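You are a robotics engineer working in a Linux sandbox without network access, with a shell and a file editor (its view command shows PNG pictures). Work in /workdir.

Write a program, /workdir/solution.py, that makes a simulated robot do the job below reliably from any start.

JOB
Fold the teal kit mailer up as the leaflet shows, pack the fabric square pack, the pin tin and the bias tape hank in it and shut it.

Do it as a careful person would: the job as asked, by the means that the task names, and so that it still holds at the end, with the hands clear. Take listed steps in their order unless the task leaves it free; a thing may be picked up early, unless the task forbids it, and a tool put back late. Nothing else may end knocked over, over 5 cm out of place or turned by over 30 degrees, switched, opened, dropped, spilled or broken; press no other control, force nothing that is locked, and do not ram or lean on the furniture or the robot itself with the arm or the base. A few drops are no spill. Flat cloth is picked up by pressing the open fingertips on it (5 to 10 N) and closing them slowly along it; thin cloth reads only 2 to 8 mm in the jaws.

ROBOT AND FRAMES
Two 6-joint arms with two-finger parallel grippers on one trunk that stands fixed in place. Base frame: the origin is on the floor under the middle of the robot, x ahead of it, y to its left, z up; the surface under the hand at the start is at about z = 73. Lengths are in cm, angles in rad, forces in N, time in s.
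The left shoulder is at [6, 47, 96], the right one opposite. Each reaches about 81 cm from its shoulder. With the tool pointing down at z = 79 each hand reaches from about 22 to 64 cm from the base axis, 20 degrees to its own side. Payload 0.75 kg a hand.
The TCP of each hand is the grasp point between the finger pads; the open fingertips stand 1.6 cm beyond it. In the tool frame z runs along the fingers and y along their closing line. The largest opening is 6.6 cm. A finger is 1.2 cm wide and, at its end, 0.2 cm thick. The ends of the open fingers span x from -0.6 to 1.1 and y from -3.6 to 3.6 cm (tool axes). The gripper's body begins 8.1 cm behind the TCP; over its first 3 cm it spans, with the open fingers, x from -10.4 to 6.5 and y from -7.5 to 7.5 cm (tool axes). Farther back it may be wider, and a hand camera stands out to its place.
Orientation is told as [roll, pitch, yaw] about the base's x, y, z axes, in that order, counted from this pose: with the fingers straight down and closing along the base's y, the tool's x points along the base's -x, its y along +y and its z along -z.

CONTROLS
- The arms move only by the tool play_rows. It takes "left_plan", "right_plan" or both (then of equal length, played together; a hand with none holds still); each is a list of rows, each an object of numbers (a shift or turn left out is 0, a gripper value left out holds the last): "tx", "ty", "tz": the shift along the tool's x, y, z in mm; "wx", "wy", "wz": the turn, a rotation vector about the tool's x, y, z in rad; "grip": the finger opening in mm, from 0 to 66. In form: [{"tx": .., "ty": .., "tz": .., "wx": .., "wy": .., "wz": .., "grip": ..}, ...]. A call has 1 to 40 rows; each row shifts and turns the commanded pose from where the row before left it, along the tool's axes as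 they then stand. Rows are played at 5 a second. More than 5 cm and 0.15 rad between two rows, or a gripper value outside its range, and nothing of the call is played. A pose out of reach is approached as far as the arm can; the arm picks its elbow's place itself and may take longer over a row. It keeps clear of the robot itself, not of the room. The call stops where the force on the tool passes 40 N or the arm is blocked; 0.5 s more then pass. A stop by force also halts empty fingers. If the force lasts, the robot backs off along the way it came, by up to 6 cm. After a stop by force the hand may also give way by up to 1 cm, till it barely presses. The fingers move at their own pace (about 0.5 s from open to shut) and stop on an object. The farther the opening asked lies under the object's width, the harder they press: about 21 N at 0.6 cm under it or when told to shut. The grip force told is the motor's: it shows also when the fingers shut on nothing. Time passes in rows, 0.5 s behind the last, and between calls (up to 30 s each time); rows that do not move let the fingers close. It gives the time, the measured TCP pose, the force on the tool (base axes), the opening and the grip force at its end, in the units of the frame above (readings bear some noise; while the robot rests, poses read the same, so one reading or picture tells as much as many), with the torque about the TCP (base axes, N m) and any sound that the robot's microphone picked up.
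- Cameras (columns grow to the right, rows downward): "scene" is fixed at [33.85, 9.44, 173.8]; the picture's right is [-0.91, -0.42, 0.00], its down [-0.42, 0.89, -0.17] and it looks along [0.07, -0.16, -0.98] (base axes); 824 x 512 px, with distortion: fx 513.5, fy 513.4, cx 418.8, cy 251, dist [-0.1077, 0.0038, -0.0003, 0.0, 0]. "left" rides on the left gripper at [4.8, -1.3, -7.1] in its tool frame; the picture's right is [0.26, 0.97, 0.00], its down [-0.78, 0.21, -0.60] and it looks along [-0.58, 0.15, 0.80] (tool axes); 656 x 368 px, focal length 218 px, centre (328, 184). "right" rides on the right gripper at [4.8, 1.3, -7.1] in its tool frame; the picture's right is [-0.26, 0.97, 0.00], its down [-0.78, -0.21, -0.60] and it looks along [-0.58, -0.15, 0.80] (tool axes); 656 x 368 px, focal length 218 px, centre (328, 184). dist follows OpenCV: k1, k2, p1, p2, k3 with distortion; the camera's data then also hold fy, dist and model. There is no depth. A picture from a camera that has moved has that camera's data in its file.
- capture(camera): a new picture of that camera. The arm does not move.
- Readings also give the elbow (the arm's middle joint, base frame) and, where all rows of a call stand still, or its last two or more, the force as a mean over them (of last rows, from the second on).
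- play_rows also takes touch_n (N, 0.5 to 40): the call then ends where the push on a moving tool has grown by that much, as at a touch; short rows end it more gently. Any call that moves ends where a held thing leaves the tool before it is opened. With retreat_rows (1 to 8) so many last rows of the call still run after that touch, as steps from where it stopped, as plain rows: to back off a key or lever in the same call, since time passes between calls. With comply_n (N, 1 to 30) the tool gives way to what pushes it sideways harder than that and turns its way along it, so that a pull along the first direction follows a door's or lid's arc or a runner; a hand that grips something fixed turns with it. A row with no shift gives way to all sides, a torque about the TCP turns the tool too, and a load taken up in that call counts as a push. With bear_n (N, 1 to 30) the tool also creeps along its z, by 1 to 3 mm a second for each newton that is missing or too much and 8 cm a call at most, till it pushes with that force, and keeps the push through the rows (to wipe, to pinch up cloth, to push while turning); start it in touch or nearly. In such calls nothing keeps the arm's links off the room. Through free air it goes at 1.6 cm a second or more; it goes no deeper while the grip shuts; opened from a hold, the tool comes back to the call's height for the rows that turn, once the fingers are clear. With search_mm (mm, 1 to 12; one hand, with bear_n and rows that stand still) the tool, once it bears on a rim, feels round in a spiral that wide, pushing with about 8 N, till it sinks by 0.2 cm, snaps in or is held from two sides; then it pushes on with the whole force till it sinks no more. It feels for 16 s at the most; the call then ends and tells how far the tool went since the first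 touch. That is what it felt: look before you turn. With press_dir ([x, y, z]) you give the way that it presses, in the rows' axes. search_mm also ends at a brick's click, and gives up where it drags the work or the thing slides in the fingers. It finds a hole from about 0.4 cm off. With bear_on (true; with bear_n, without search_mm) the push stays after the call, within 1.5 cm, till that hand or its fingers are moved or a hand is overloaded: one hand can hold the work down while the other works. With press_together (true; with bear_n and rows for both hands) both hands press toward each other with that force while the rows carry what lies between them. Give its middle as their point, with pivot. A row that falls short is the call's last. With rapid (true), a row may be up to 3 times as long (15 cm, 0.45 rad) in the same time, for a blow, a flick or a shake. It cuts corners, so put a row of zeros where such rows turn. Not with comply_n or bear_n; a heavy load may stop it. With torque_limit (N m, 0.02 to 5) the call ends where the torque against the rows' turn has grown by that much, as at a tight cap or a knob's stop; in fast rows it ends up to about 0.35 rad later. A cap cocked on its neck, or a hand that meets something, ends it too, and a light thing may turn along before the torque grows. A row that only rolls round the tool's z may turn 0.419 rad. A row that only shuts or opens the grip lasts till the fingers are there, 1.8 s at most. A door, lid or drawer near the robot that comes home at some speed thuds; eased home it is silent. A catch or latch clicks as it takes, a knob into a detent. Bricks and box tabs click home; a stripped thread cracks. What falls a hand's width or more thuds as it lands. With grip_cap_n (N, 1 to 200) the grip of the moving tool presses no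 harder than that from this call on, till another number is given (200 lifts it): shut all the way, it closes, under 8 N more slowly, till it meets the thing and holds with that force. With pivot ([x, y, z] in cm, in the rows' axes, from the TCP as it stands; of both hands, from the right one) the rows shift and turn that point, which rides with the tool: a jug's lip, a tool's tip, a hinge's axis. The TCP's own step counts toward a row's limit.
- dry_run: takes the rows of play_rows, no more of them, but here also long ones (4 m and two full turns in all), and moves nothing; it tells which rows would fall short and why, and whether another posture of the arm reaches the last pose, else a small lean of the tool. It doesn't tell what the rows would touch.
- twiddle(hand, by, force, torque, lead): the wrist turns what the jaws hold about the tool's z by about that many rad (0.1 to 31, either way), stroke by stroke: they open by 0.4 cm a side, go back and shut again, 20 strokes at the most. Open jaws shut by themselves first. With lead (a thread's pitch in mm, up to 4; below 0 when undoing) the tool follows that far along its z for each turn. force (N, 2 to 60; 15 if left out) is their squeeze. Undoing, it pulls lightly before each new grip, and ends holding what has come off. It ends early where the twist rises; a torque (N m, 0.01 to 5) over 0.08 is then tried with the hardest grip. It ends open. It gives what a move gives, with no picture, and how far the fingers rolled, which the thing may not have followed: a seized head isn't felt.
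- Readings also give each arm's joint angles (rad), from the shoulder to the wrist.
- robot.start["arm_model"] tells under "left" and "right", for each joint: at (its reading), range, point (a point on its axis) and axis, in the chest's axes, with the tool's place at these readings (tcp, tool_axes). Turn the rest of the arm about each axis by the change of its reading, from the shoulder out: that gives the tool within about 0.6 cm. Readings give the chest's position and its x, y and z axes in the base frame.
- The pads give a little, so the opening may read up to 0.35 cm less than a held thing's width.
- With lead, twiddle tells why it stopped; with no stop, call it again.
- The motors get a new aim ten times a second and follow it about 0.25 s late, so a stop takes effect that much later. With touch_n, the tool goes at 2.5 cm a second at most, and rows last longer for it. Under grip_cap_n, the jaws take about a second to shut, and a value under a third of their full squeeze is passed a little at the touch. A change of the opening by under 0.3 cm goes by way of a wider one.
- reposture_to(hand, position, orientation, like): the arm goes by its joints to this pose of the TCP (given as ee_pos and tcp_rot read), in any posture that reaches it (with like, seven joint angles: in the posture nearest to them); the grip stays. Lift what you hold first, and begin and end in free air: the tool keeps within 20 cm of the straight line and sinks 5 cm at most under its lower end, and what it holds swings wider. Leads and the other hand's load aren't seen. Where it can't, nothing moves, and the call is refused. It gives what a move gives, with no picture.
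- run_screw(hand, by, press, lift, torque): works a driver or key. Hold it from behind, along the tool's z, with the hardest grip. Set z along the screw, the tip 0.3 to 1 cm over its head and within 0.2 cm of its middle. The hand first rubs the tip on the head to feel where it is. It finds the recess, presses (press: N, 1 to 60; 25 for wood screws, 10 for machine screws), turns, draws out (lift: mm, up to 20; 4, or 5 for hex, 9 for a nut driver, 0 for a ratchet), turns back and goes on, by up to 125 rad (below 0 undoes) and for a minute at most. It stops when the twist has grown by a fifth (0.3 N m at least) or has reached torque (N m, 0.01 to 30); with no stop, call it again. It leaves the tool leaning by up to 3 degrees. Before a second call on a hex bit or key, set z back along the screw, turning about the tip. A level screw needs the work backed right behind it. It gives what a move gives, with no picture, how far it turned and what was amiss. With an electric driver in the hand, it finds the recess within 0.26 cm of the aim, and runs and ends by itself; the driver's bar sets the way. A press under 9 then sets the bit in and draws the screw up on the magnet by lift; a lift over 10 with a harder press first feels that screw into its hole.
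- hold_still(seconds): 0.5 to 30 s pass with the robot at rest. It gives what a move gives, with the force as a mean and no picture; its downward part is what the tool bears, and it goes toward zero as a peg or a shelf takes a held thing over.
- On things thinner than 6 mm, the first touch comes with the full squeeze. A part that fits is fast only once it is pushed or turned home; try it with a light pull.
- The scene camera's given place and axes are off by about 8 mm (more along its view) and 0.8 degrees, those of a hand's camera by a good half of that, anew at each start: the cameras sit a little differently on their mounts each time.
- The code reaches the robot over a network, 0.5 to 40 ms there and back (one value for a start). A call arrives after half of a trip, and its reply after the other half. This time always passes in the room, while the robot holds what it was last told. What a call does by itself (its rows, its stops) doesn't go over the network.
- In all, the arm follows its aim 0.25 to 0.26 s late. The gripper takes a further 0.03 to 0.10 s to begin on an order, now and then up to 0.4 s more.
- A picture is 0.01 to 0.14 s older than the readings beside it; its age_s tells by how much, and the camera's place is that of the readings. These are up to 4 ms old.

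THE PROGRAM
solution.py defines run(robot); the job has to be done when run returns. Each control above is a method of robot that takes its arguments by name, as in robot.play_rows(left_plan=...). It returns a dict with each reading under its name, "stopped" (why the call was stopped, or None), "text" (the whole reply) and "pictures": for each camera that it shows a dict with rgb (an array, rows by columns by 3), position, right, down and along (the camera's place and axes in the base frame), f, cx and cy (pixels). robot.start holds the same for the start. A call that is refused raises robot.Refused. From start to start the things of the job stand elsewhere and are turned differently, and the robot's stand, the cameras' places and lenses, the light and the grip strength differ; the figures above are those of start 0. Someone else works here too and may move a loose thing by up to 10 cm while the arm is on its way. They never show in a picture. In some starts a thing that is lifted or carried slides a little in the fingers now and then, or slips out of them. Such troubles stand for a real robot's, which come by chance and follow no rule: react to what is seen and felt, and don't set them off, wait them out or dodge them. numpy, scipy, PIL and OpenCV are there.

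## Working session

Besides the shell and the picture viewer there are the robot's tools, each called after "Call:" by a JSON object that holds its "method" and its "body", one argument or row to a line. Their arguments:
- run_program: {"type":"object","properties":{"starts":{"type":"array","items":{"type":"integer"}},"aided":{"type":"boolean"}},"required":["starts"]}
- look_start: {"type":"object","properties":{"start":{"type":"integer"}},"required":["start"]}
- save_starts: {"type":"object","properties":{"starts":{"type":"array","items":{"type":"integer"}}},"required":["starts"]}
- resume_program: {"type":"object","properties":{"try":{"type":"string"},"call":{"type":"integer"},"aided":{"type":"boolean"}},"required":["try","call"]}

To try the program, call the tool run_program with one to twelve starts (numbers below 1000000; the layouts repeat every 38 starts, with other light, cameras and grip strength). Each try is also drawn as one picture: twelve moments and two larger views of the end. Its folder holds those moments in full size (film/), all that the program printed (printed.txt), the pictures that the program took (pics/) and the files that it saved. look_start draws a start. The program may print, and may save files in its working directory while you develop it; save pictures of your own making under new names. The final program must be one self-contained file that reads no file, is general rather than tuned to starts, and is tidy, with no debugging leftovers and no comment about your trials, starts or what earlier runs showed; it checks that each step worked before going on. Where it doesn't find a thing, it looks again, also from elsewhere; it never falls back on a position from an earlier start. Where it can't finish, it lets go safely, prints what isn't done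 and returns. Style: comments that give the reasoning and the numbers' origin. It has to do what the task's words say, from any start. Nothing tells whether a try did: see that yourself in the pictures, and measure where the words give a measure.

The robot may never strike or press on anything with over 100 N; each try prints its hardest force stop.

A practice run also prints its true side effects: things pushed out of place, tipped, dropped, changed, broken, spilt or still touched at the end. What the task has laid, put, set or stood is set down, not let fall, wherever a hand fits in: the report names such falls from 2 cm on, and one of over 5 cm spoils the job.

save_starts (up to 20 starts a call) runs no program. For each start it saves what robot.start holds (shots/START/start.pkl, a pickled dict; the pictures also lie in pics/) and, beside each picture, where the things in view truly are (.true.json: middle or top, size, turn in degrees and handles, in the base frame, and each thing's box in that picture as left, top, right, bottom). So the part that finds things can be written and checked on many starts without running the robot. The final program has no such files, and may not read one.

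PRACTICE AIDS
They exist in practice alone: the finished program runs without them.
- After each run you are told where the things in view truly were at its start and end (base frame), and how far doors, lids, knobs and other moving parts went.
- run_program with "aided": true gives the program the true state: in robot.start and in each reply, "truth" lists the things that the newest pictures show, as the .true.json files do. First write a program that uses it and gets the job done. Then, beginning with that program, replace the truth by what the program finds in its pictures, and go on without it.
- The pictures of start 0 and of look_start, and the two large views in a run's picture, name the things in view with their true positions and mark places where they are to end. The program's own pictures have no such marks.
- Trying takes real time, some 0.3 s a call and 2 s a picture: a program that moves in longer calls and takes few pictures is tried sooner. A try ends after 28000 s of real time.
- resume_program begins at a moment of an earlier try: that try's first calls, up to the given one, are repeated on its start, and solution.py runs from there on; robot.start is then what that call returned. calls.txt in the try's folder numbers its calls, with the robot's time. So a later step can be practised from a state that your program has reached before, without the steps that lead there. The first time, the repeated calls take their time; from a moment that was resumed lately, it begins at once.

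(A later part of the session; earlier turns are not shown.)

```bash
cd /workdir; cat src/g_hands.py src/k_main.py
```

```text
# ---------------------------------------------------------------- holding and sliding the mailer

WIDE = 6.2  # an opening that leaves the fingers room to give either way


def finger(sign, grip):
    """The end of one finger's pad; with sign 0, the middle between both."""
    return TIP + Y * sign * grip / 2


def tip_drop(axes):
    """How far the lowest corner of a fingertip, 1.2 by 0.2 cm, lies under its middle."""
    return .55 * abs(axes[2, 0]) + .2 * abs(axes[2, 1])


def between(first, last, step):
    return np.linspace(first, last, 2 + int(abs(last - first) / step))


def spot(rig, name, flat, folds):
    """A point of a panel and the panel's axes in the mailer's frame, with some creases changed."""
    rotations, shifts = place_panels(np.zeros(3), np.eye(3), with_folds(rig.tracker.angles(), folds))
    return rotations[INDEX[name]] @ vec(*flat) + shifts[INDEX[name]], rotations[INDEX[name]]


def drawn_back(way, distance):
    return way.but(point=way.point - distance * way.axes[:, 2], push=(0, 0, 0))


def shifted(way, u, v, z):
    return way.but(point=way.point + vec(u, v, z))


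def check_pinch(rig, side, name):
    """Card between the pads reads 0.18 cm or more, empty jaws 0.01."""
    if not .08 < rig.width(side) < 1.2:
        raise Setback(f'the {side} hand has no hold of the {name}')


def on_wing(rig, side, back, wing, slant, grip=SHUT, out=3.3, below=0., lid=0.):
    """The hand along a wing, with the end of its rear finger so far out from the crease and below the card's middle."""
    s = SIDES[side]
    point, axes = spot(rig, f'{side} wing', (16.8 + out / 2, s * (8.2 + out), CARD / 2 - below),
                       {'back': back, 'lid': lid, f'{side} wing': wing})
    return Way(point, axes @ turn(Z, -s * slant) @ attitude(180, 0, 90 * s), grip, finger(-s, grip))


def on_lid(rig, side, back=88, lid=0, press=8):
    """Wing and lid pinched together from the side. This steers the back wall and presses the mailer down."""
    return on_wing(rig, side, back, 0, 22, out=-1, lid=lid).but(push=-press * Z)


def at_helm(rig):
    """The left hand's hold for turning the flat blank: on its flap, in reach and clear of the plate till it lies square."""
    poses = np.linspace(rig.tracker.pose(), (*rig.tracker.pose()[:2], SQUARE), 5)
    attitudes = [turn(Z, yaw) @ attitude(0, lean) for lean in (30, 38) for yaw in (90, 75, 105, 60, 45, 30, 15, 0)]
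    ways = [Way((2, v, CARD + tip_drop(axes)), axes, 5, push=-10 * Z) for axes in attitudes for v in (13, 18.5)]
    return min(ways, key=lambda way: awkwardness(poses, [('left', way)], rig.blocks()).max())


def hold_way(rig, side, kind):
    """The blank weighs less than its creases resist, so one hand holds it down while the other folds.
    Two fingertips press on the base, the flat lid, a side flap or a finished side wall's rim, or the jaws pinch
    the front wall or the lid. The hand leans away from the middle, which leaves that free for the other."""
    if rig.arms[side].hold == kind:
        return rig.arms[side].grasp
    if kind in ('lid', 'helm'):
        return on_lid(rig, side) if kind == 'lid' else at_helm(rig)
    s = SIDES[side]
    (u, v, z), (yaw, lean), grip, press = {'base': ((0, 3, CARD), (0, 0), WIDE, 10),
                                           'flat lid': ((17.5, 4, CARD), (90, 15), WIDE, 10),
                                           'flap': ((0, 15.3, CARD), (90, 31), WIDE, 18),
                                           'rim': ((-2.3, 8.75, 6.75), (90, 50), 4.6, 14),
                                           'wall': ((-5.65, 3, 3.3), (-90, 30), SHUT, 8),
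                                           'handle': ((-5.65, 3, 3.5), (-90, 8), SHUT, 4)}[kind]
    axes = attitude(s * yaw, 0, s * lean)
    return Way((u, s * v, z + tip_drop(axes)), axes, grip, push=-press * Z)


def press_on(rig, side, way):
    """Look from 3 cm over a waypoint, correct the aim just short of it, and bear on it."""
    rig.reach(side, drawn_back(way, 5), drawn_back(way, 3))
    rig.look(side)
    rig.move(side, drawn_back(way, 1), free=True)
    rig.move(side, drawn_back(way, 0), way, step=.5)


def pinch_wall(rig, side, way):
    fork = way.but(grip=4., push=(0, 0, 0))
    rig.reach(side, drawn_back(fork, 5.5))
    rig.look(side)
    fork = shifted(fork, -2.5 * cosd(rig.tracker.angle('front')), 0, 0)
    rig.move(side, drawn_back(fork, 4), fork, *[way.but(grip=grip, push=(0, 0, 0)) for grip in (2.5, 1.2, SHUT, SHUT)],
             way, step=1.2)
    check_pinch(rig, side, 'front wall')
    rig.tracker.expect({'front': 89}, 2)


def pinch_lid(rig, side):
    way, angle = partial(on_wing, rig, side, wing=0, slant=22), rig.tracker.angle
    below = 2.5 - 2.5 * sind(angle(f'{side} wing'))
    rig.reach(side, way(angle('back'), grip=5, out=8, below=below))
    rig.look(side)
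    start = angle('back')
    rig.move(side, *(way(start, grip=grip, out=out, below=below * grip / 5) for grip, out in ((5, 7), (5, -1), (2.5, -1))),
             *(way(back, out=-1) for back in (start, start, *between(start, 88, 6))), on_lid(rig, side), step=1.2)
    check_pinch(rig, side, 'lid')
    rig.tracker.expect({'back': 87, 'lid': 0, f'{side} wing': 0}, 3)


def hold(rig, kinds):
    """Make these, by hand, the only holds on the mailer."""
    for side, arm in rig.arms.items():
        if arm.hold not in (None, kinds.get(side)):
            let_go(rig, side)
    for side, kind in kinds.items():
        if rig.arms[side].hold:
            continue
        way = hold_way(rig, side, kind)
        if kind == 'lid':
            pinch_lid(rig, side)
        else:
            (pinch_wall if kind in ('wall', 'handle') else press_on)(rig, side, way)
        rig.arms[side].hold, rig.arms[side].grasp = kind, way


def release(rig):
    hold(rig, {})


def let_go(rig, side, distance=6.):
    """Stop pressing, open, and draw back along the fingers."""
    arm, (point, axes) = rig.arms[side], rig.where(side)
    rig.tracker.expect({'wall': {'front': 85}, 'handle': {'front': 85}, 'lid': {'back': 88, 'lid': -1}}.get(arm.hold, {}), 3)
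    opening, arm.hold = [Way(point, grip=4.)] * 3 if arm.grip < 4 else [], None
    rig.move(side, Way(point), *opening, Way(point - distance * axes[:, 2]), step=1.2, free=True)


def carry(rig, pose, press):
    """Slide the mailer toward a pose by the hands that hold it. It may slip, so look afterwards."""
    start, paths = rig.tracker.pose(), {}
    for side in (side for side, arm in rig.arms.items() if arm.hold):
        point, axes = rig.where(side)
        ways = [Way(vec(x, y, TABLE_Z) + turn(Z, yaw) @ point, turn(Z, yaw) @ axes, push=-press * Z)
                for x, y, yaw in np.linspace(start, pose, 7)]
        # The table drags with 0.6 of the press, which would hold the soft arm back and wedge it down.
        paths[side] = [ways[0], *(way.but(push=way.push + .6 * press * unit(way.point - last.point))
                                  for last, way in zip(ways, ways[1:])), ways[-1]]
    rig.play(paths, step=1, frame=BASE)
    rig.tracker.state[Tracker.PLACE] = start + .9 * (pose - start)
    rig.tracker.loosen(np.abs(pose - start) @ (.1, .1, .04))
    rig.look('scene', *paths)


def arrange(rig, *choices, blocks=()):
    """Slide the mailer, if need be, to where the hands can do one of these choices of waypoints, and return its
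    number. No one pose suits all steps: the left arm reaches only the near left of the table, and the robot's
    plate overhangs the near edge.
    The pads grip card better than the table does, so till the walls stand, pressing fingertips take it along.
    Those of one hand stand too close together to turn it."""
    angle = rig.tracker.angle
    standing = angle('front') > 70
    if standing:
        options = [{'right': 'wall' if angle('left inner') < 90 else 'handle'}]
    elif max(angle('left inner'), angle('back')) < 10:
        options = [{'right': 'base'}, {'left': 'helm', 'right': 'flat lid'}]
    else:
        options = [{'right': 'base'} if angle('back') < 60 else {'left': 'flap'}, {'left': 'flap', 'right': 'flap'}]
    lost, blocks = 0., rig.blocks() + list(blocks)
    for _ in range(6):
        carriers = [([(side, hold_way(rig, side, kind)) for side, kind in kinds.items()], standing or len(kinds) > 1)
                    for kinds in options]
        bother = [.15 + .45 * sum(rig.arms[side].hold != kind for side, kind in kinds.items()) for kinds in options]
        pose, number = choose_pose(rig.tracker, choices, carriers, bother, blocks, rig.nearest)
        shift = pose - rig.tracker.pose()
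        if not shift.any():
            break
        hold(rig, options[number])
        pose[2] = pose[2] if shift[2] else rig.tracker.pose()[2]
        # The arm's play and the pads' slip swallow up to 1.5 cm of a stroke. The next one makes up for that.
        heading = shift * (1, 1, 0) / (np.linalg.norm(shift[:2]) + 1e-9)
        pose += lost * heading
        carry(rig, pose, 4 if standing else 8)
        lost = np.clip((pose - rig.tracker.pose()) @ heading, 0, 1.5)
        for side in options[number]:
            point, grasp = rig.where(side, meant=False)[0], rig.arms[side].grasp
            if np.linalg.norm((point - grasp.point)[:2]) > 2.8:  # any farther and it could slide off its panel
                let_go(rig, side)
            else:
                rig.move(side, Way(rig.where(side)[0], push=grasp.push))
    return suitability(rig.tracker.pose()[None], choices, blocks).argmin()
# ---------------------------------------------------------------- the job

TRIES = 8


def find_mailer(rig):
    for view in rig.lookouts():
        for _ in range(2):  # the silhouette of upright panels changes with the place
            rig.tracker.search_pose(view, np.arange(-80, 61, 4))
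        if rig.fit([view], 0):
            return
    raise Setback('the mailer is not to be seen')


def calibrate(rig):
    """Each hand views the flat blank from four unlike attitudes, which tells the tracker its joints' errors."""
    middle = rig.tracker.frame()[0]
    for side, s in SIDES.items():
        for offset, (yaw, du, dv) in (((2, 12, 11), (0, 0, 35)), ((6, 10, 7), (70, 0, 10)),
                                      ((4, 14, 6), (-80, -10, 35)), ((3, 14, 6), (0, 15, 0))):
            way = Way(middle + vec(*offset) * (1, s, 1), attitude(s * yaw, du, s * dv), OPEN)
            while overreach(side, way.tcp(), way.axes)[-1] > -.5:
                way = shifted(way, *unit((shoulder(side) - way.point) * (1, 1, 0)))
            rig.travel(side, rig.local(way))
            rig.look(side, slip=0)
        rig.park(side)


def survey(rig, items):
    find_mailer(rig)
    rig.nearest = max(24, rig.tracker.pose()[0] - 7.5)  # the table's edge leaves that much room in front of the blank
    calibrate(rig)
    map_room(rig, rig.view('scene'), items)
    rig.calibrated = True


def back_off(rig):
    """Open both hands and draw them back along their fingers."""
    for side in sorted(SIDES, key=lambda side: rig.arms[side].hold is not None):
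        try:
            rig.arms[side].relax()
            rig.move(side, Way(rig.where(side)[0]), grip_cap_n=200)
            let_go(rig, side)
        except Setback:  # the way back is barred, so go up
            with suppress(Setback):
                rig.move(side, Way(rig.where(side)[0] + 6 * Z, grip=4.))


def recover(rig, items):
    """After a setback, find everything anew. If the mailer hasn't moved, a doubt about its place was groundless."""
    before, rig.wary = rig.tracker.pose(), True
    if rig.outcomes:  # the move may have been cut short half-way
        rig.outcomes.append({name: (angle + rig.tracker.angle(name)) / 2 for name, angle in rig.outcomes[0].items()})
    back_off(rig)
    find_mailer(rig)
    rig.wary = np.abs(rig.tracker.pose() - before) @ (1, 1, .2) > 1.5
    map_room(rig, rig.view('scene'), items)


def job(rig, items):
    """The steps in the leaflet's order: what each is for, how to tell that it is done, and how to do it.
    The inner walls are eased up first, while there is room beside them; they would later lie under the ears."""
    def bent(name, least):
        return lambda: rig.tracker.angle(name) > least

    def folded(side):
        roll = Roll(rig, side)
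        return [(f'raise the {side} flap', bent(f'{side} outer', 35), roll.raise_flap),
                (f'crease the {side} flap', bent(f'{side} top', 35), roll.crease),
                (f'lock the {side} wall', bent(f'{side} inner', 95), roll.close)]

    def lifted(name, least=26):
        return f'lift the {name} panel', bent(name, least), partial(lift, rig, name)

    return [('find the mailer', lambda: rig.calibrated, partial(survey, rig, items)),
            lifted('left inner'), lifted('right inner'), lifted('right wing', 22),
            ('lift the back wall', bent('back', 22), partial(swing_lid, rig, 78, 5)),
            lifted('front'),
            ('stand the back wall up', bent('back', 76), partial(swing_lid, rig, 146, 20)),
            ('stand the front wall up', bent('front', 77), partial(stand_front_wall, rig)),
            *((f'fold the {side} {wall} ear in', bent(f'{side} {wall} ear', 55), partial(fold_ear, rig, side, wall))
              for side in SIDES for wall in ('back', 'front')),
            *folded('right'), *folded('left'),
            *((f'pack the {item.name}', lambda item=item: item.packed, partial(pack, rig, item, items)) for item in items),
            ('shut the lid', lambda: bent('lid', 84)() and bent('tuck', 70)(), partial(shut, rig))]


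def attempt(rig, items, done, action):
    """Try one step till it is seen to be done. Returns whether it is."""
    upset = False
    for _ in range(TRIES):
        try:
            if upset:
                recover(rig, items)
            upset = False
            if not done():
                action()
            if done():
                rig.wary = True
                return True
        except (Setback, rig.robot.Refused) as setback:
            print('Setback:', setback)
            upset = True
    return False


def make_items():
    return [Item('fabric square pack', 'yellow', (5.1, 5.1, 1.7), 1.7),
            Item('pin tin', 'red', (6.6, 4, 1.6), 1.),
            Item('bias tape hank', 'blue', (7.8, 3.8, 1.6), 1.6)]


def finish(rig):
    for side in SIDES:
        try:
            release(rig)
            rig.park(side)
        except (Setback, rig.robot.Refused):
            back_off(rig)


def run(robot):
    rig, items = Rig(robot), make_items()
    steps = job(rig, items)
    for number, (_, done, action) in enumerate(steps):
        if not attempt(rig, items, done, action):
            back_off(rig)
            print('Not done:', '; '.join(step[0] for step in steps[number:]))
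            break
    else:
        print('The mailer is folded, packed and shut.')
    finish(rig)
```

```bash
cd /workdir; cat src/f_rig.py src/i_pack.py
```

```text
# ---------------------------------------------------------------- the robot as a whole

BASE = (np.zeros(3), np.eye(3))


class Rig:
    """Both arms, the cameras, and what is known of the room. Waypoints are in the mailer's frame as last seen."""

    def __init__(self, robot):
        self.robot, self.reply, self.tracker = robot, robot.start, Tracker()
        self.arms = {side: Arm(side, robot.start, self.tracker) for side in SIDES}
        self.whites = {name: table_colour(picture['rgb']) for name, picture in robot.start['pictures'].items()}
        self.things = {'plate': PLATE}  # blocks to keep clear of, by name
        self.nearest = None             # how near to the robot the mailer may come without leaving the table
        self.outcomes = []              # the crease angles that the last move may have left, likeliest first
        self.calibrated, self.wary, self.clicks = False, True, 0

    def blocks(self):
        return list(self.things.values())

    def take(self, reply):
        self.reply = reply
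        self.clicks += sum(line.count('click') for line in reply['text'].splitlines() if 'heard' in line)
        for side, arm in self.arms.items():
            arm.read = read_joints(side, reply)
        return reply

    def wait(self, seconds):
        self.take(self.robot.hold_still(seconds=seconds))

    def send(self, steps, options):
        """Play one call. Returns how many rows were done, and whether it was stopped in a harmless way."""
        plans, aims = {}, {}
        for side, todo in steps.items():
            arm = self.arms[side]
            plans[side + '_plan'], aims[side] = [], [arm.aim]
            for step in todo:
                plans[side + '_plan'].append(arm.row(*step))
                aims[side].append(arm.aim)
        reply = self.take(self.robot.play_rows(**plans, **options))
        short = re.search(r'out of reach.*?row (\d+).*?short by ([\d.]+) cm and ([\d.]+) rad', reply['text'])
        if reply['stopped']:
            for arm in self.arms.values():
                arm.aim = arm.read - arm.sag(arm.read)  # the controller now holds the arms just where they are
            # A panel that slides between the fingers is reported as having left the tool.
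            if 'left the tool' in reply['stopped'] and not any(arm.load for arm in self.arms.values()):
                return max(1, int(re.search(r'stopped in row (\d+)', reply['text'] + 'stopped in row 1')[1]) - 1), True
        elif short:  # that row was the call's last, and was played in part
            row = int(short[1])
            for side in steps:
                self.arms[side].aim = np.mean(aims[side][row - (f'{side} hand out of reach' in reply['text']):row + 1], 0)
            if float(short[2]) < 1.5 and float(short[3]) < .13:
                return row, False
        else:
            return 40, False
        for arm in self.arms.values():
            arm.relax()
        raise Setback(reply['stopped'] or 'a pose is out of reach')

    def play(self, paths, step=3., free=False, frame=None, **options):
        """Move the hands along their waypoints together, in rows of about step cm.
        free says that they end in free air, where any miss is an error of the believed aim."""
        frame = frame or self.tracker.frame()
        steps = {side: self.arms[side].expand(ways, frame, step) for side, ways in paths.items()}
        done, count = 0, max(map(len, steps.values()))
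        while done < count:
            played, stopped = self.send({side: [todo[min(k, len(todo) - 1)] for k in range(done, min(count, done + 40))]
                                         for side, todo in steps.items()}, options)
            done += played
            if stopped:  # go on, and let a holding hand press again
                count = max(count, done + 1)
                steps = {**{side: [(*arm.pose(), arm.grip, arm.push)] for side, arm in self.arms.items()}, **steps}
        if free:
            for arm in (self.arms[side] for side in paths):
                arm.aim = arm.aim + (1 if np.linalg.norm(arm.error()) > .6 else .6) * (arm.read - arm.goal)

    def move(self, side, *ways, **options):
        self.play({side: ways}, **options)

    def creep(self, side, ways):
        """Let the arm settle at each waypoint, so that it cuts no corner."""
        for way in ways:
            self.move(side, way, step=1.2)

    def local(self, way):
        """A waypoint of the base frame in the mailer's frame."""
        origin, basis = self.tracker.frame()
        return way.but(point=basis.T @ (way.point - origin), axes=basis.T @ way.axes)

    def where(self, side, at=TIP, meant=True):
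        """A tool point and the tool's axes in the mailer's frame, as they are meant to be or as they are."""
        arm, (origin, basis) = self.arms[side], self.tracker.frame()
        tcp, axes = arm.pose(arm.goal if meant else arm.read)
        return basis.T @ (tcp + axes @ at - origin), basis.T @ axes

    def width(self, side):
        return self.reply[side + '_grip_width']

    def wrist_turn(self, side, way):
        """The tool's axes at each share of the way to a waypoint, and the largest turn of a wrist joint.
        Turning these joints evenly keeps them clear of their limits and of a flip."""
        origin, basis = self.tracker.frame()
        first, last = inverse(side, *self.arms[side].pose()), inverse(side, origin + basis @ way.tcp(), basis @ way.axes)
        return lambda share: basis.T @ forward(side, first + share * (last - first))[1], np.abs(last - first)[3:].max()

    def travel(self, side, way, *after):
        """Go straight to a waypoint through free air."""
        start, (axes, largest) = self.where(side, way.at)[0], self.wrist_turn(side, way)
        self.move(side, *[Way(start + share * (way.point - start), axes(share), way.grip, way.at)
                          for share in np.linspace(0, 1, 2 + int(largest / .45))[1:]], *after, free=True)

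    def plan(self, side, ways):
        """These waypoints, made clear of the room, the mailer and the other arm."""
        other = self.arms[OTHER[side]]
        return Planner(self.arms[side], self.blocks(), arm_spheres(other.side, *other.pose(), other.grip)).refine(ways)

    def reach(self, side, way, *after, via=(), make_room=True):
        """Go to a waypoint through free air: up and back, over the walls, and down along the fingers."""
        if make_room and not self.arms[OTHER[side]].hold:
            self.park(OTHER[side])
        (start, start_axes), (axes, largest) = self.where(side, way.at), self.wrist_turn(side, way)
        legs = np.r_[0, np.linalg.norm(np.diff([start, *via, way.point], axis=0), axis=1).cumsum() + .01]
        length = legs[-1] + 6 * largest
        rise = min(length / 4, 2 if self.arms[side].load else 6)  # what may slip out is kept low
        corners = [start, start + rise * unit(Z - start_axes[:, 2]), *via, way.point + rise * unit(Z - way.axes[:, 2]), way.point]
        marks = np.r_[0, .2 + .6 * legs / legs[-1], 1]
        ways = [Way([np.interp(share, marks, k) for k in zip(*corners)], axes(np.clip((share - .12) / .76, 0, 1)),
                    self.arms[side].grip if share < .3 else way.grip, way.at, loose=True)
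                for share in np.linspace(0, 1, 4 + int(length / 3))[1:-1]]
        first = ways[0].but(point=start, axes=start_axes, loose=False, slack=.1)
        self.move(side, *self.plan(side, [first, *ways, way.but(slack=.1)])[1:], *after, free=True)

    def park(self, side):
        """Out of the other arm's way and of the scene camera's view of the table."""
        arm, place = self.arms[side], vec(28, 43 * SIDES[side], 96)
        if arm.read[4] < 0:  # the wrist has flipped, and only a move by the joints turns it back
            self.move(side, Way(self.where(side)[0] + 10 * Z), free=True)
            self.take(self.robot.reposture_to(hand=side, position=place.tolist(), orientation=[0, 0, 0],
                                              like=self.robot.start[side + '_joint angles']))
            arm.relax()
            arm.aim = inverse(side, place, attitude())
        elif np.linalg.norm(arm.pose()[0] - place) > 4:
            self.reach(side, self.local(Way(place, attitude(), OPEN)), make_room=False)

    def view(self, camera):
        loaded = camera in SIDES and self.arms[camera].push.any()
        return View(camera, {**self.reply, **self.robot.capture(camera=camera)}, self.whites[camera], loaded)

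    def fit(self, views, slip):
        """Fit the tracker to the pictures, starting from each outcome in turn, and keep the fit that explains most.
        Returns whether the mailer is where that fit has it."""
        fits = []
        for rank, outcome in enumerate(self.outcomes or [{}]):
            tracker, score = copy.deepcopy(self.tracker), 0 if rank else 25
            tracker.expect(outcome, 5)
            for number, view in enumerate(views):
                tracker.loosen(.08 if number else slip)
                score += tracker.update(view)
            card, table = np.transpose([tracker.agreement(view) for view in views])
            score += 300 * (card - table).sum() + 4 * sum(map(tracker.cut_lines, views))
            fits.append((score, tracker, card, table))
        _, tracker, card, table = max(fits, key=lambda fit: fit[0])
        trusted = [view.name == 'scene' or self.wary and not self.arms[view.name].load for view in views]
        if np.any((table > .2 * card + .02) & trusted):
            return False
        self.tracker.state, self.tracker.cov, self.outcomes = tracker.state, tracker.cov, []
        return True

    def look(self, *cameras, slip=.3):
        if not self.fit([self.view(camera) for camera in cameras], slip):
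            raise Setback('the mailer has moved')

    def lookouts(self):
        """Pictures of the table: the scene camera's, and then, as long as more are asked for, the hands'."""
        for side in SIDES:
            self.park(side)
        yield self.view('scene')
        for side, (x, y) in product(SIDES, ((32, 20), (38, 3))):
            self.reach(side, self.local(Way((x, y * SIDES[side], 100), attitude(), OPEN)))
            yield self.view(side)


# ---------------------------------------------------------------- packing

TABLE_MIDDLE, TABLE_HALF = vec(45, -12, TABLE_Z), (38, 62)  # the part of the room that is searched
FLOOR = .35      # the tray's floor and the mailer's base lie about this high over the table
GRASP = .3       # how far over that floor the fingertips take an item: low, as the items are only 1.6 cm high


@dataclass
class Item:
    name: str
    colour: str
    size: tuple          # length, width and height
    level: float         # the height at which its colour shows: the tin's sides are red too
    place: tuple = None  # x, y and yaw of its length, as last seen
    packed: bool = False
    span: tuple = None   # once it is packed, from where to where it lies across the mailer

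    def spot(self, tracker, view, frame, half, cell):
        """The patch of its colour that is most like it in size: how far off that is, and x, y and yaw in the frame."""
        found = [(np.inf, None)]
        for points in tracker.patches(view, view.masks[self.colour], frame, half, cell, .6 * self.size[0] - 1):
            if len(points) * cell ** 2 > 3:  # the hank's two blue ends together cover 12 cm2
                middle, (a, b), yaw = cv2.minAreaRect(np.float32(points))
                miss = abs(max(a, b) - self.size[0]) + abs(min(a, b) - self.size[1])
                found.append((miss, vec(*middle, yaw + 90 * (a < b))))
        return min(found, key=lambda k: k[0])

    def see(self, rig, view, tolerance=1.6):
        """Look for it in a picture: near its last place if that is a hand's picture, else all over the table."""
        near = view.name in SIDES and self.place is not None
        middle, half = (vec(*self.place[:2], TABLE_Z), (16, 16)) if near else (TABLE_MIDDLE, TABLE_HALF)
        miss, place = self.spot(rig.tracker, view, (middle + (FLOOR + self.level) * Z, np.eye(3)), half, .1 if near else .15)
        if miss < tolerance:
            self.place = place + (*middle[:2], 0)
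            rig.things[self.name] = Block.around(self.corners(), 0, 0, 2.1, loose=True)
        return miss < tolerance

    def corners(self):
        half = vec(*self.size[:2], 0) / 2
        return put(self.place[None], half * [(1, 1, 0), (1, -1, 0), (-1, -1, 0), (-1, 1, 0)])[0]

    def check_packed(self, rig):
        """It counts as packed with its middle well inside the walls, which stand at u = 5.5 and v = 8.4."""
        origin, basis = rig.tracker.frame()
        u, v, _ = ((self.corners() - origin) @ basis).T
        self.packed, self.span = abs(u.mean()) < 4 and abs(v.mean()) < 7, (v.min(), v.max())
        if self.packed:
            del rig.things[self.name]


def find(rig, item):
    for number, view in enumerate(rig.lookouts()):
        if item.see(rig, view, 1.6 + .5 * number):  # one that is half hidden, or lies on its side, does in the end
            return
        item.place = None
    raise Setback(f'the {item.name} is not to be seen')


def map_room(rig, view, items):
    """Mark what else stands on the table, from a picture of the scene camera."""
    tracker, frame = rig.tracker, (TABLE_MIDDLE, np.eye(3))
    if all([item.see(rig, view) for item in items if not item.packed]) and not any(item.packed for item in items):
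        # The tray is of clear plastic and hardly shows. Its rim runs 2.6 cm outside the items.
        rig.things['tray'] = Block.around(np.vstack([item.corners() for item in items]), 2.6, 0, 1.3, loose=True)
    yellow = tracker.patches(view, view.masks['yellow'], frame, TABLE_HALF, .4, .4)
    for number, points in enumerate(points for points in yellow if len(points) * .4 ** 2 > 80):
        rig.things[f'envelope {number}'] = Block.around(points + TABLE_MIDDLE[:2], .3, 0, 3.6, loose=True)  # with its flap
    # Teal that lies wholly beyond the blank is printed on the leaflet, from 5 cm over its foot on. It leans far back.
    placed = tracker.placed()
    teal = [np.c_[points, np.zeros(len(points))] + TABLE_MIDDLE
            for points in tracker.patches(view, view.votes > 0, frame, TABLE_HALF, .4, .4)]
    printed = [points for points in teal if len(points) > 60 and points[:, 0].min() > tracker.pose()[0] + 20
               and panel_distances(placed, points).min() > 3]
    if printed and 'leaflet' not in rig.things:
        (x, right, _), left = np.vstack(printed).min(0), np.vstack(printed)[:, 1].max()
        for name, foot, height in (('leaflet', x - 5, 4), ('leaflet top', x + 2, 16)):
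            rig.things[name] = Block((foot + 20, (left + right) / 2, TABLE_Z), (20, (left - right) / 2 + 6, height))


def choose_grasp(rig, item, sides):
    """The hand and waypoint (base frame) that take an item across its width, and the hand's lean along it.
    In the mailer the hand must lean about 16 degrees toward its mount, so it best takes the item that way too.
    Leaning across lifts one fingertip, so little of that is allowed. The right hand spares sliding the mailer."""
    opening, options = min(OPEN, item.size[1] + 1.9), []
    quarters = range(0, 360, 90 if item.size[0] == item.size[1] else 180)
    blocks, placed = [block for name, block in rig.things.items() if name != item.name], rig.tracker.placed()
    for side, quarter, lean, across in product(sides, quarters, range(1, 37, 5), range(-10, 11, 5)):
        axes = turn(Z, item.place[2] + quarter) @ attitude(0, lean, across)
        way = Way((*item.place[:2], TABLE_Z + FLOOR + GRASP + .35 * opening * sind(abs(across))), axes, opening)
        body = arm_spheres(side, way.tcp(), axes, opening)
        body = body[body[:, 5] == 0]
        lack = max(overreach(side, way.tcp(), axes).max() + .5, (body[:, 3] - clearance(blocks, body[:, :3])).max() + 1, 0)
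        hindered = max((body[:, 3] + 1 - panel_distances(placed, body[:, :3])).max(), 0)
        options.append((lack + .2 * hindered + .02 * abs(lean - 16) + .05 * abs(across) + .7 * (side == 'left'), side, way, lean))
    return min(options, key=lambda option: option[0])[1:]


def slot_way(item, items, lean):
    """Where to set an item down, and how far to the right of that to lower it, clear of its neighbour.
    The items go side by side from the left, a finger's thickness apart, and leave 1 cm along the walls for the
    wings. The camera is toward the lid. Near a side wall the hand leans to the middle, as the fingers thicken."""
    half = item.size[1] / 2
    limit = 7.1 - half
    places = np.arange(limit, -limit - .05, -.1)
    costs = -.1 * places
    for low, high in (other.span for other in items if other.packed):
        costs += np.maximum(np.minimum(places - low, high - places) + half + .5, 0)
    v = places[costs.argmin()]
    across = np.interp(v, (-limit, 2 - limit, limit - 2, limit), (-14, 0, 0, 14))
    axes = turn(Z, 180) @ attitude(0, np.clip(lean, 12, 22), across)
    return Way((.8, v, CARD + GRASP + .1 + half * sind(abs(across))), axes, SHUT), np.clip(v + limit + .3, 0, .9)


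def pick(rig, side, item, way, lean):
    """Take an item, aiming by the hand's own camera. Returns the grasp that was used and its lean."""
    for _ in range(4):
        rig.reach(side, rig.local(drawn_back(way, 6)))
        before = item.place
        if not item.see(rig, rig.view(side), 2.5):
            raise Setback(f'the {item.name} is not where it was')
        _, way, lean = choose_grasp(rig, item, [side])
        if np.linalg.norm((item.place - before)[:2]) < 1.2 and rig.wrist_turn(side, rig.local(way))[1] < .3:
            break
    rig.move(side, drawn_back(way, 4), drawn_back(way, 2.2), frame=BASE, step=1.5, free=True)
    rig.move(side, way, frame=BASE, step=.7)
    rig.move(side, *[way.but(grip=SHUT)] * 4, frame=BASE)
    if not 1 < rig.width(side) < item.size[1] + .8:
        raise Setback(f'the {side} hand has no hold of the {item.name}')
    del rig.things[item.name]
    rig.arms[side].load = item.size[0] / 2
    return way, lean


def slid(rig, side, item, lean):
    """The item's middle in the tool's frame. It may have slid along the pads."""
    tcp, axes = rig.arms[side].pose()
    basis = axes @ attitude(0, lean).T
    miss, place = item.spot(rig.tracker, rig.view(side), (tcp + axes @ TIP + (item.level - GRASP) * basis[:, 2], basis), (7, 5), .08)
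    return TIP + (axes.T @ basis[:, 0] * place[0] if miss < 1.5 else 0)


def pack(rig, item, items):
    """Carry one item from wherever it lies into the mailer and set it down on the base."""
    release(rig)
    find(rig, item)
    item.check_packed(rig)
    if item.packed:
        return
    side, way, lean = choose_grasp(rig, item, SIDES)
    body = arm_spheres(side, way.tcp(), way.axes, way.grip)[:-3]
    down = slot_way(item, items, lean)[0]
    arrange(rig, [(side, down), (side, shifted(down, 0, 0, 9))], blocks=[Block.around(body, 3, 5, 30)])
    release(rig)
    way, lean = pick(rig, side, item, way, lean)
    arm, width = rig.arms[side], rig.width(side)

    def check_held():
        if rig.width(side) < width - 1:
            raise Setback(f'the {item.name} has slipped out')

    try:
        rig.move(side, shifted(way.but(grip=SHUT), 0, 0, 6), frame=BASE, step=1.5, free=True)
        check_held()
        # Round the lid, whose wings stand out to v = 13.6, and in over the walls, which are 6.75 high.
        (down, aside), (u, v, _) = slot_way(item, items, lean), rig.where(side)[0]
        via = [vec(along, np.sign(v) * out, 10) for along, out in ((14, 22), (4, 23), (-2, 17)) if along < u]
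        rig.reach(side, shifted(down, -.8, -aside, 9), via=via)
        check_held()
        rig.look(side)
        down = down.but(at=slid(rig, side, item, lean))
        rig.move(side, shifted(down, 0, -aside, 7.5), shifted(down, 0, -aside, 2.2), step=1.2, free=True)
        rig.move(side, shifted(down, 0, -aside, .4), shifted(down, 0, 0, .2), down.but(push=-2 * Z), step=.5)
    except Setback:
        if rig.width(side) > width - 1:  # still held: put it back
            rig.reach(side, rig.local(shifted(way.but(grip=SHUT), 0, 0, 6)))
            rig.move(side, way.but(grip=SHUT), frame=BASE, step=1)
        raise
    finally:
        arm.load = 0.
    loose = down.but(grip=width + .8)  # barely open, not to shove the neighbour
    rig.move(side, *[loose] * 4, drawn_back(loose, 2), shifted(loose, -.8, -.25 * down.point[1], 9), step=1, free=True)
    item.place = vec(*(arm.pose()[0][:2]), 0)
    if item.see(rig, rig.view(side), 2.5):
        item.check_packed(rig)
```

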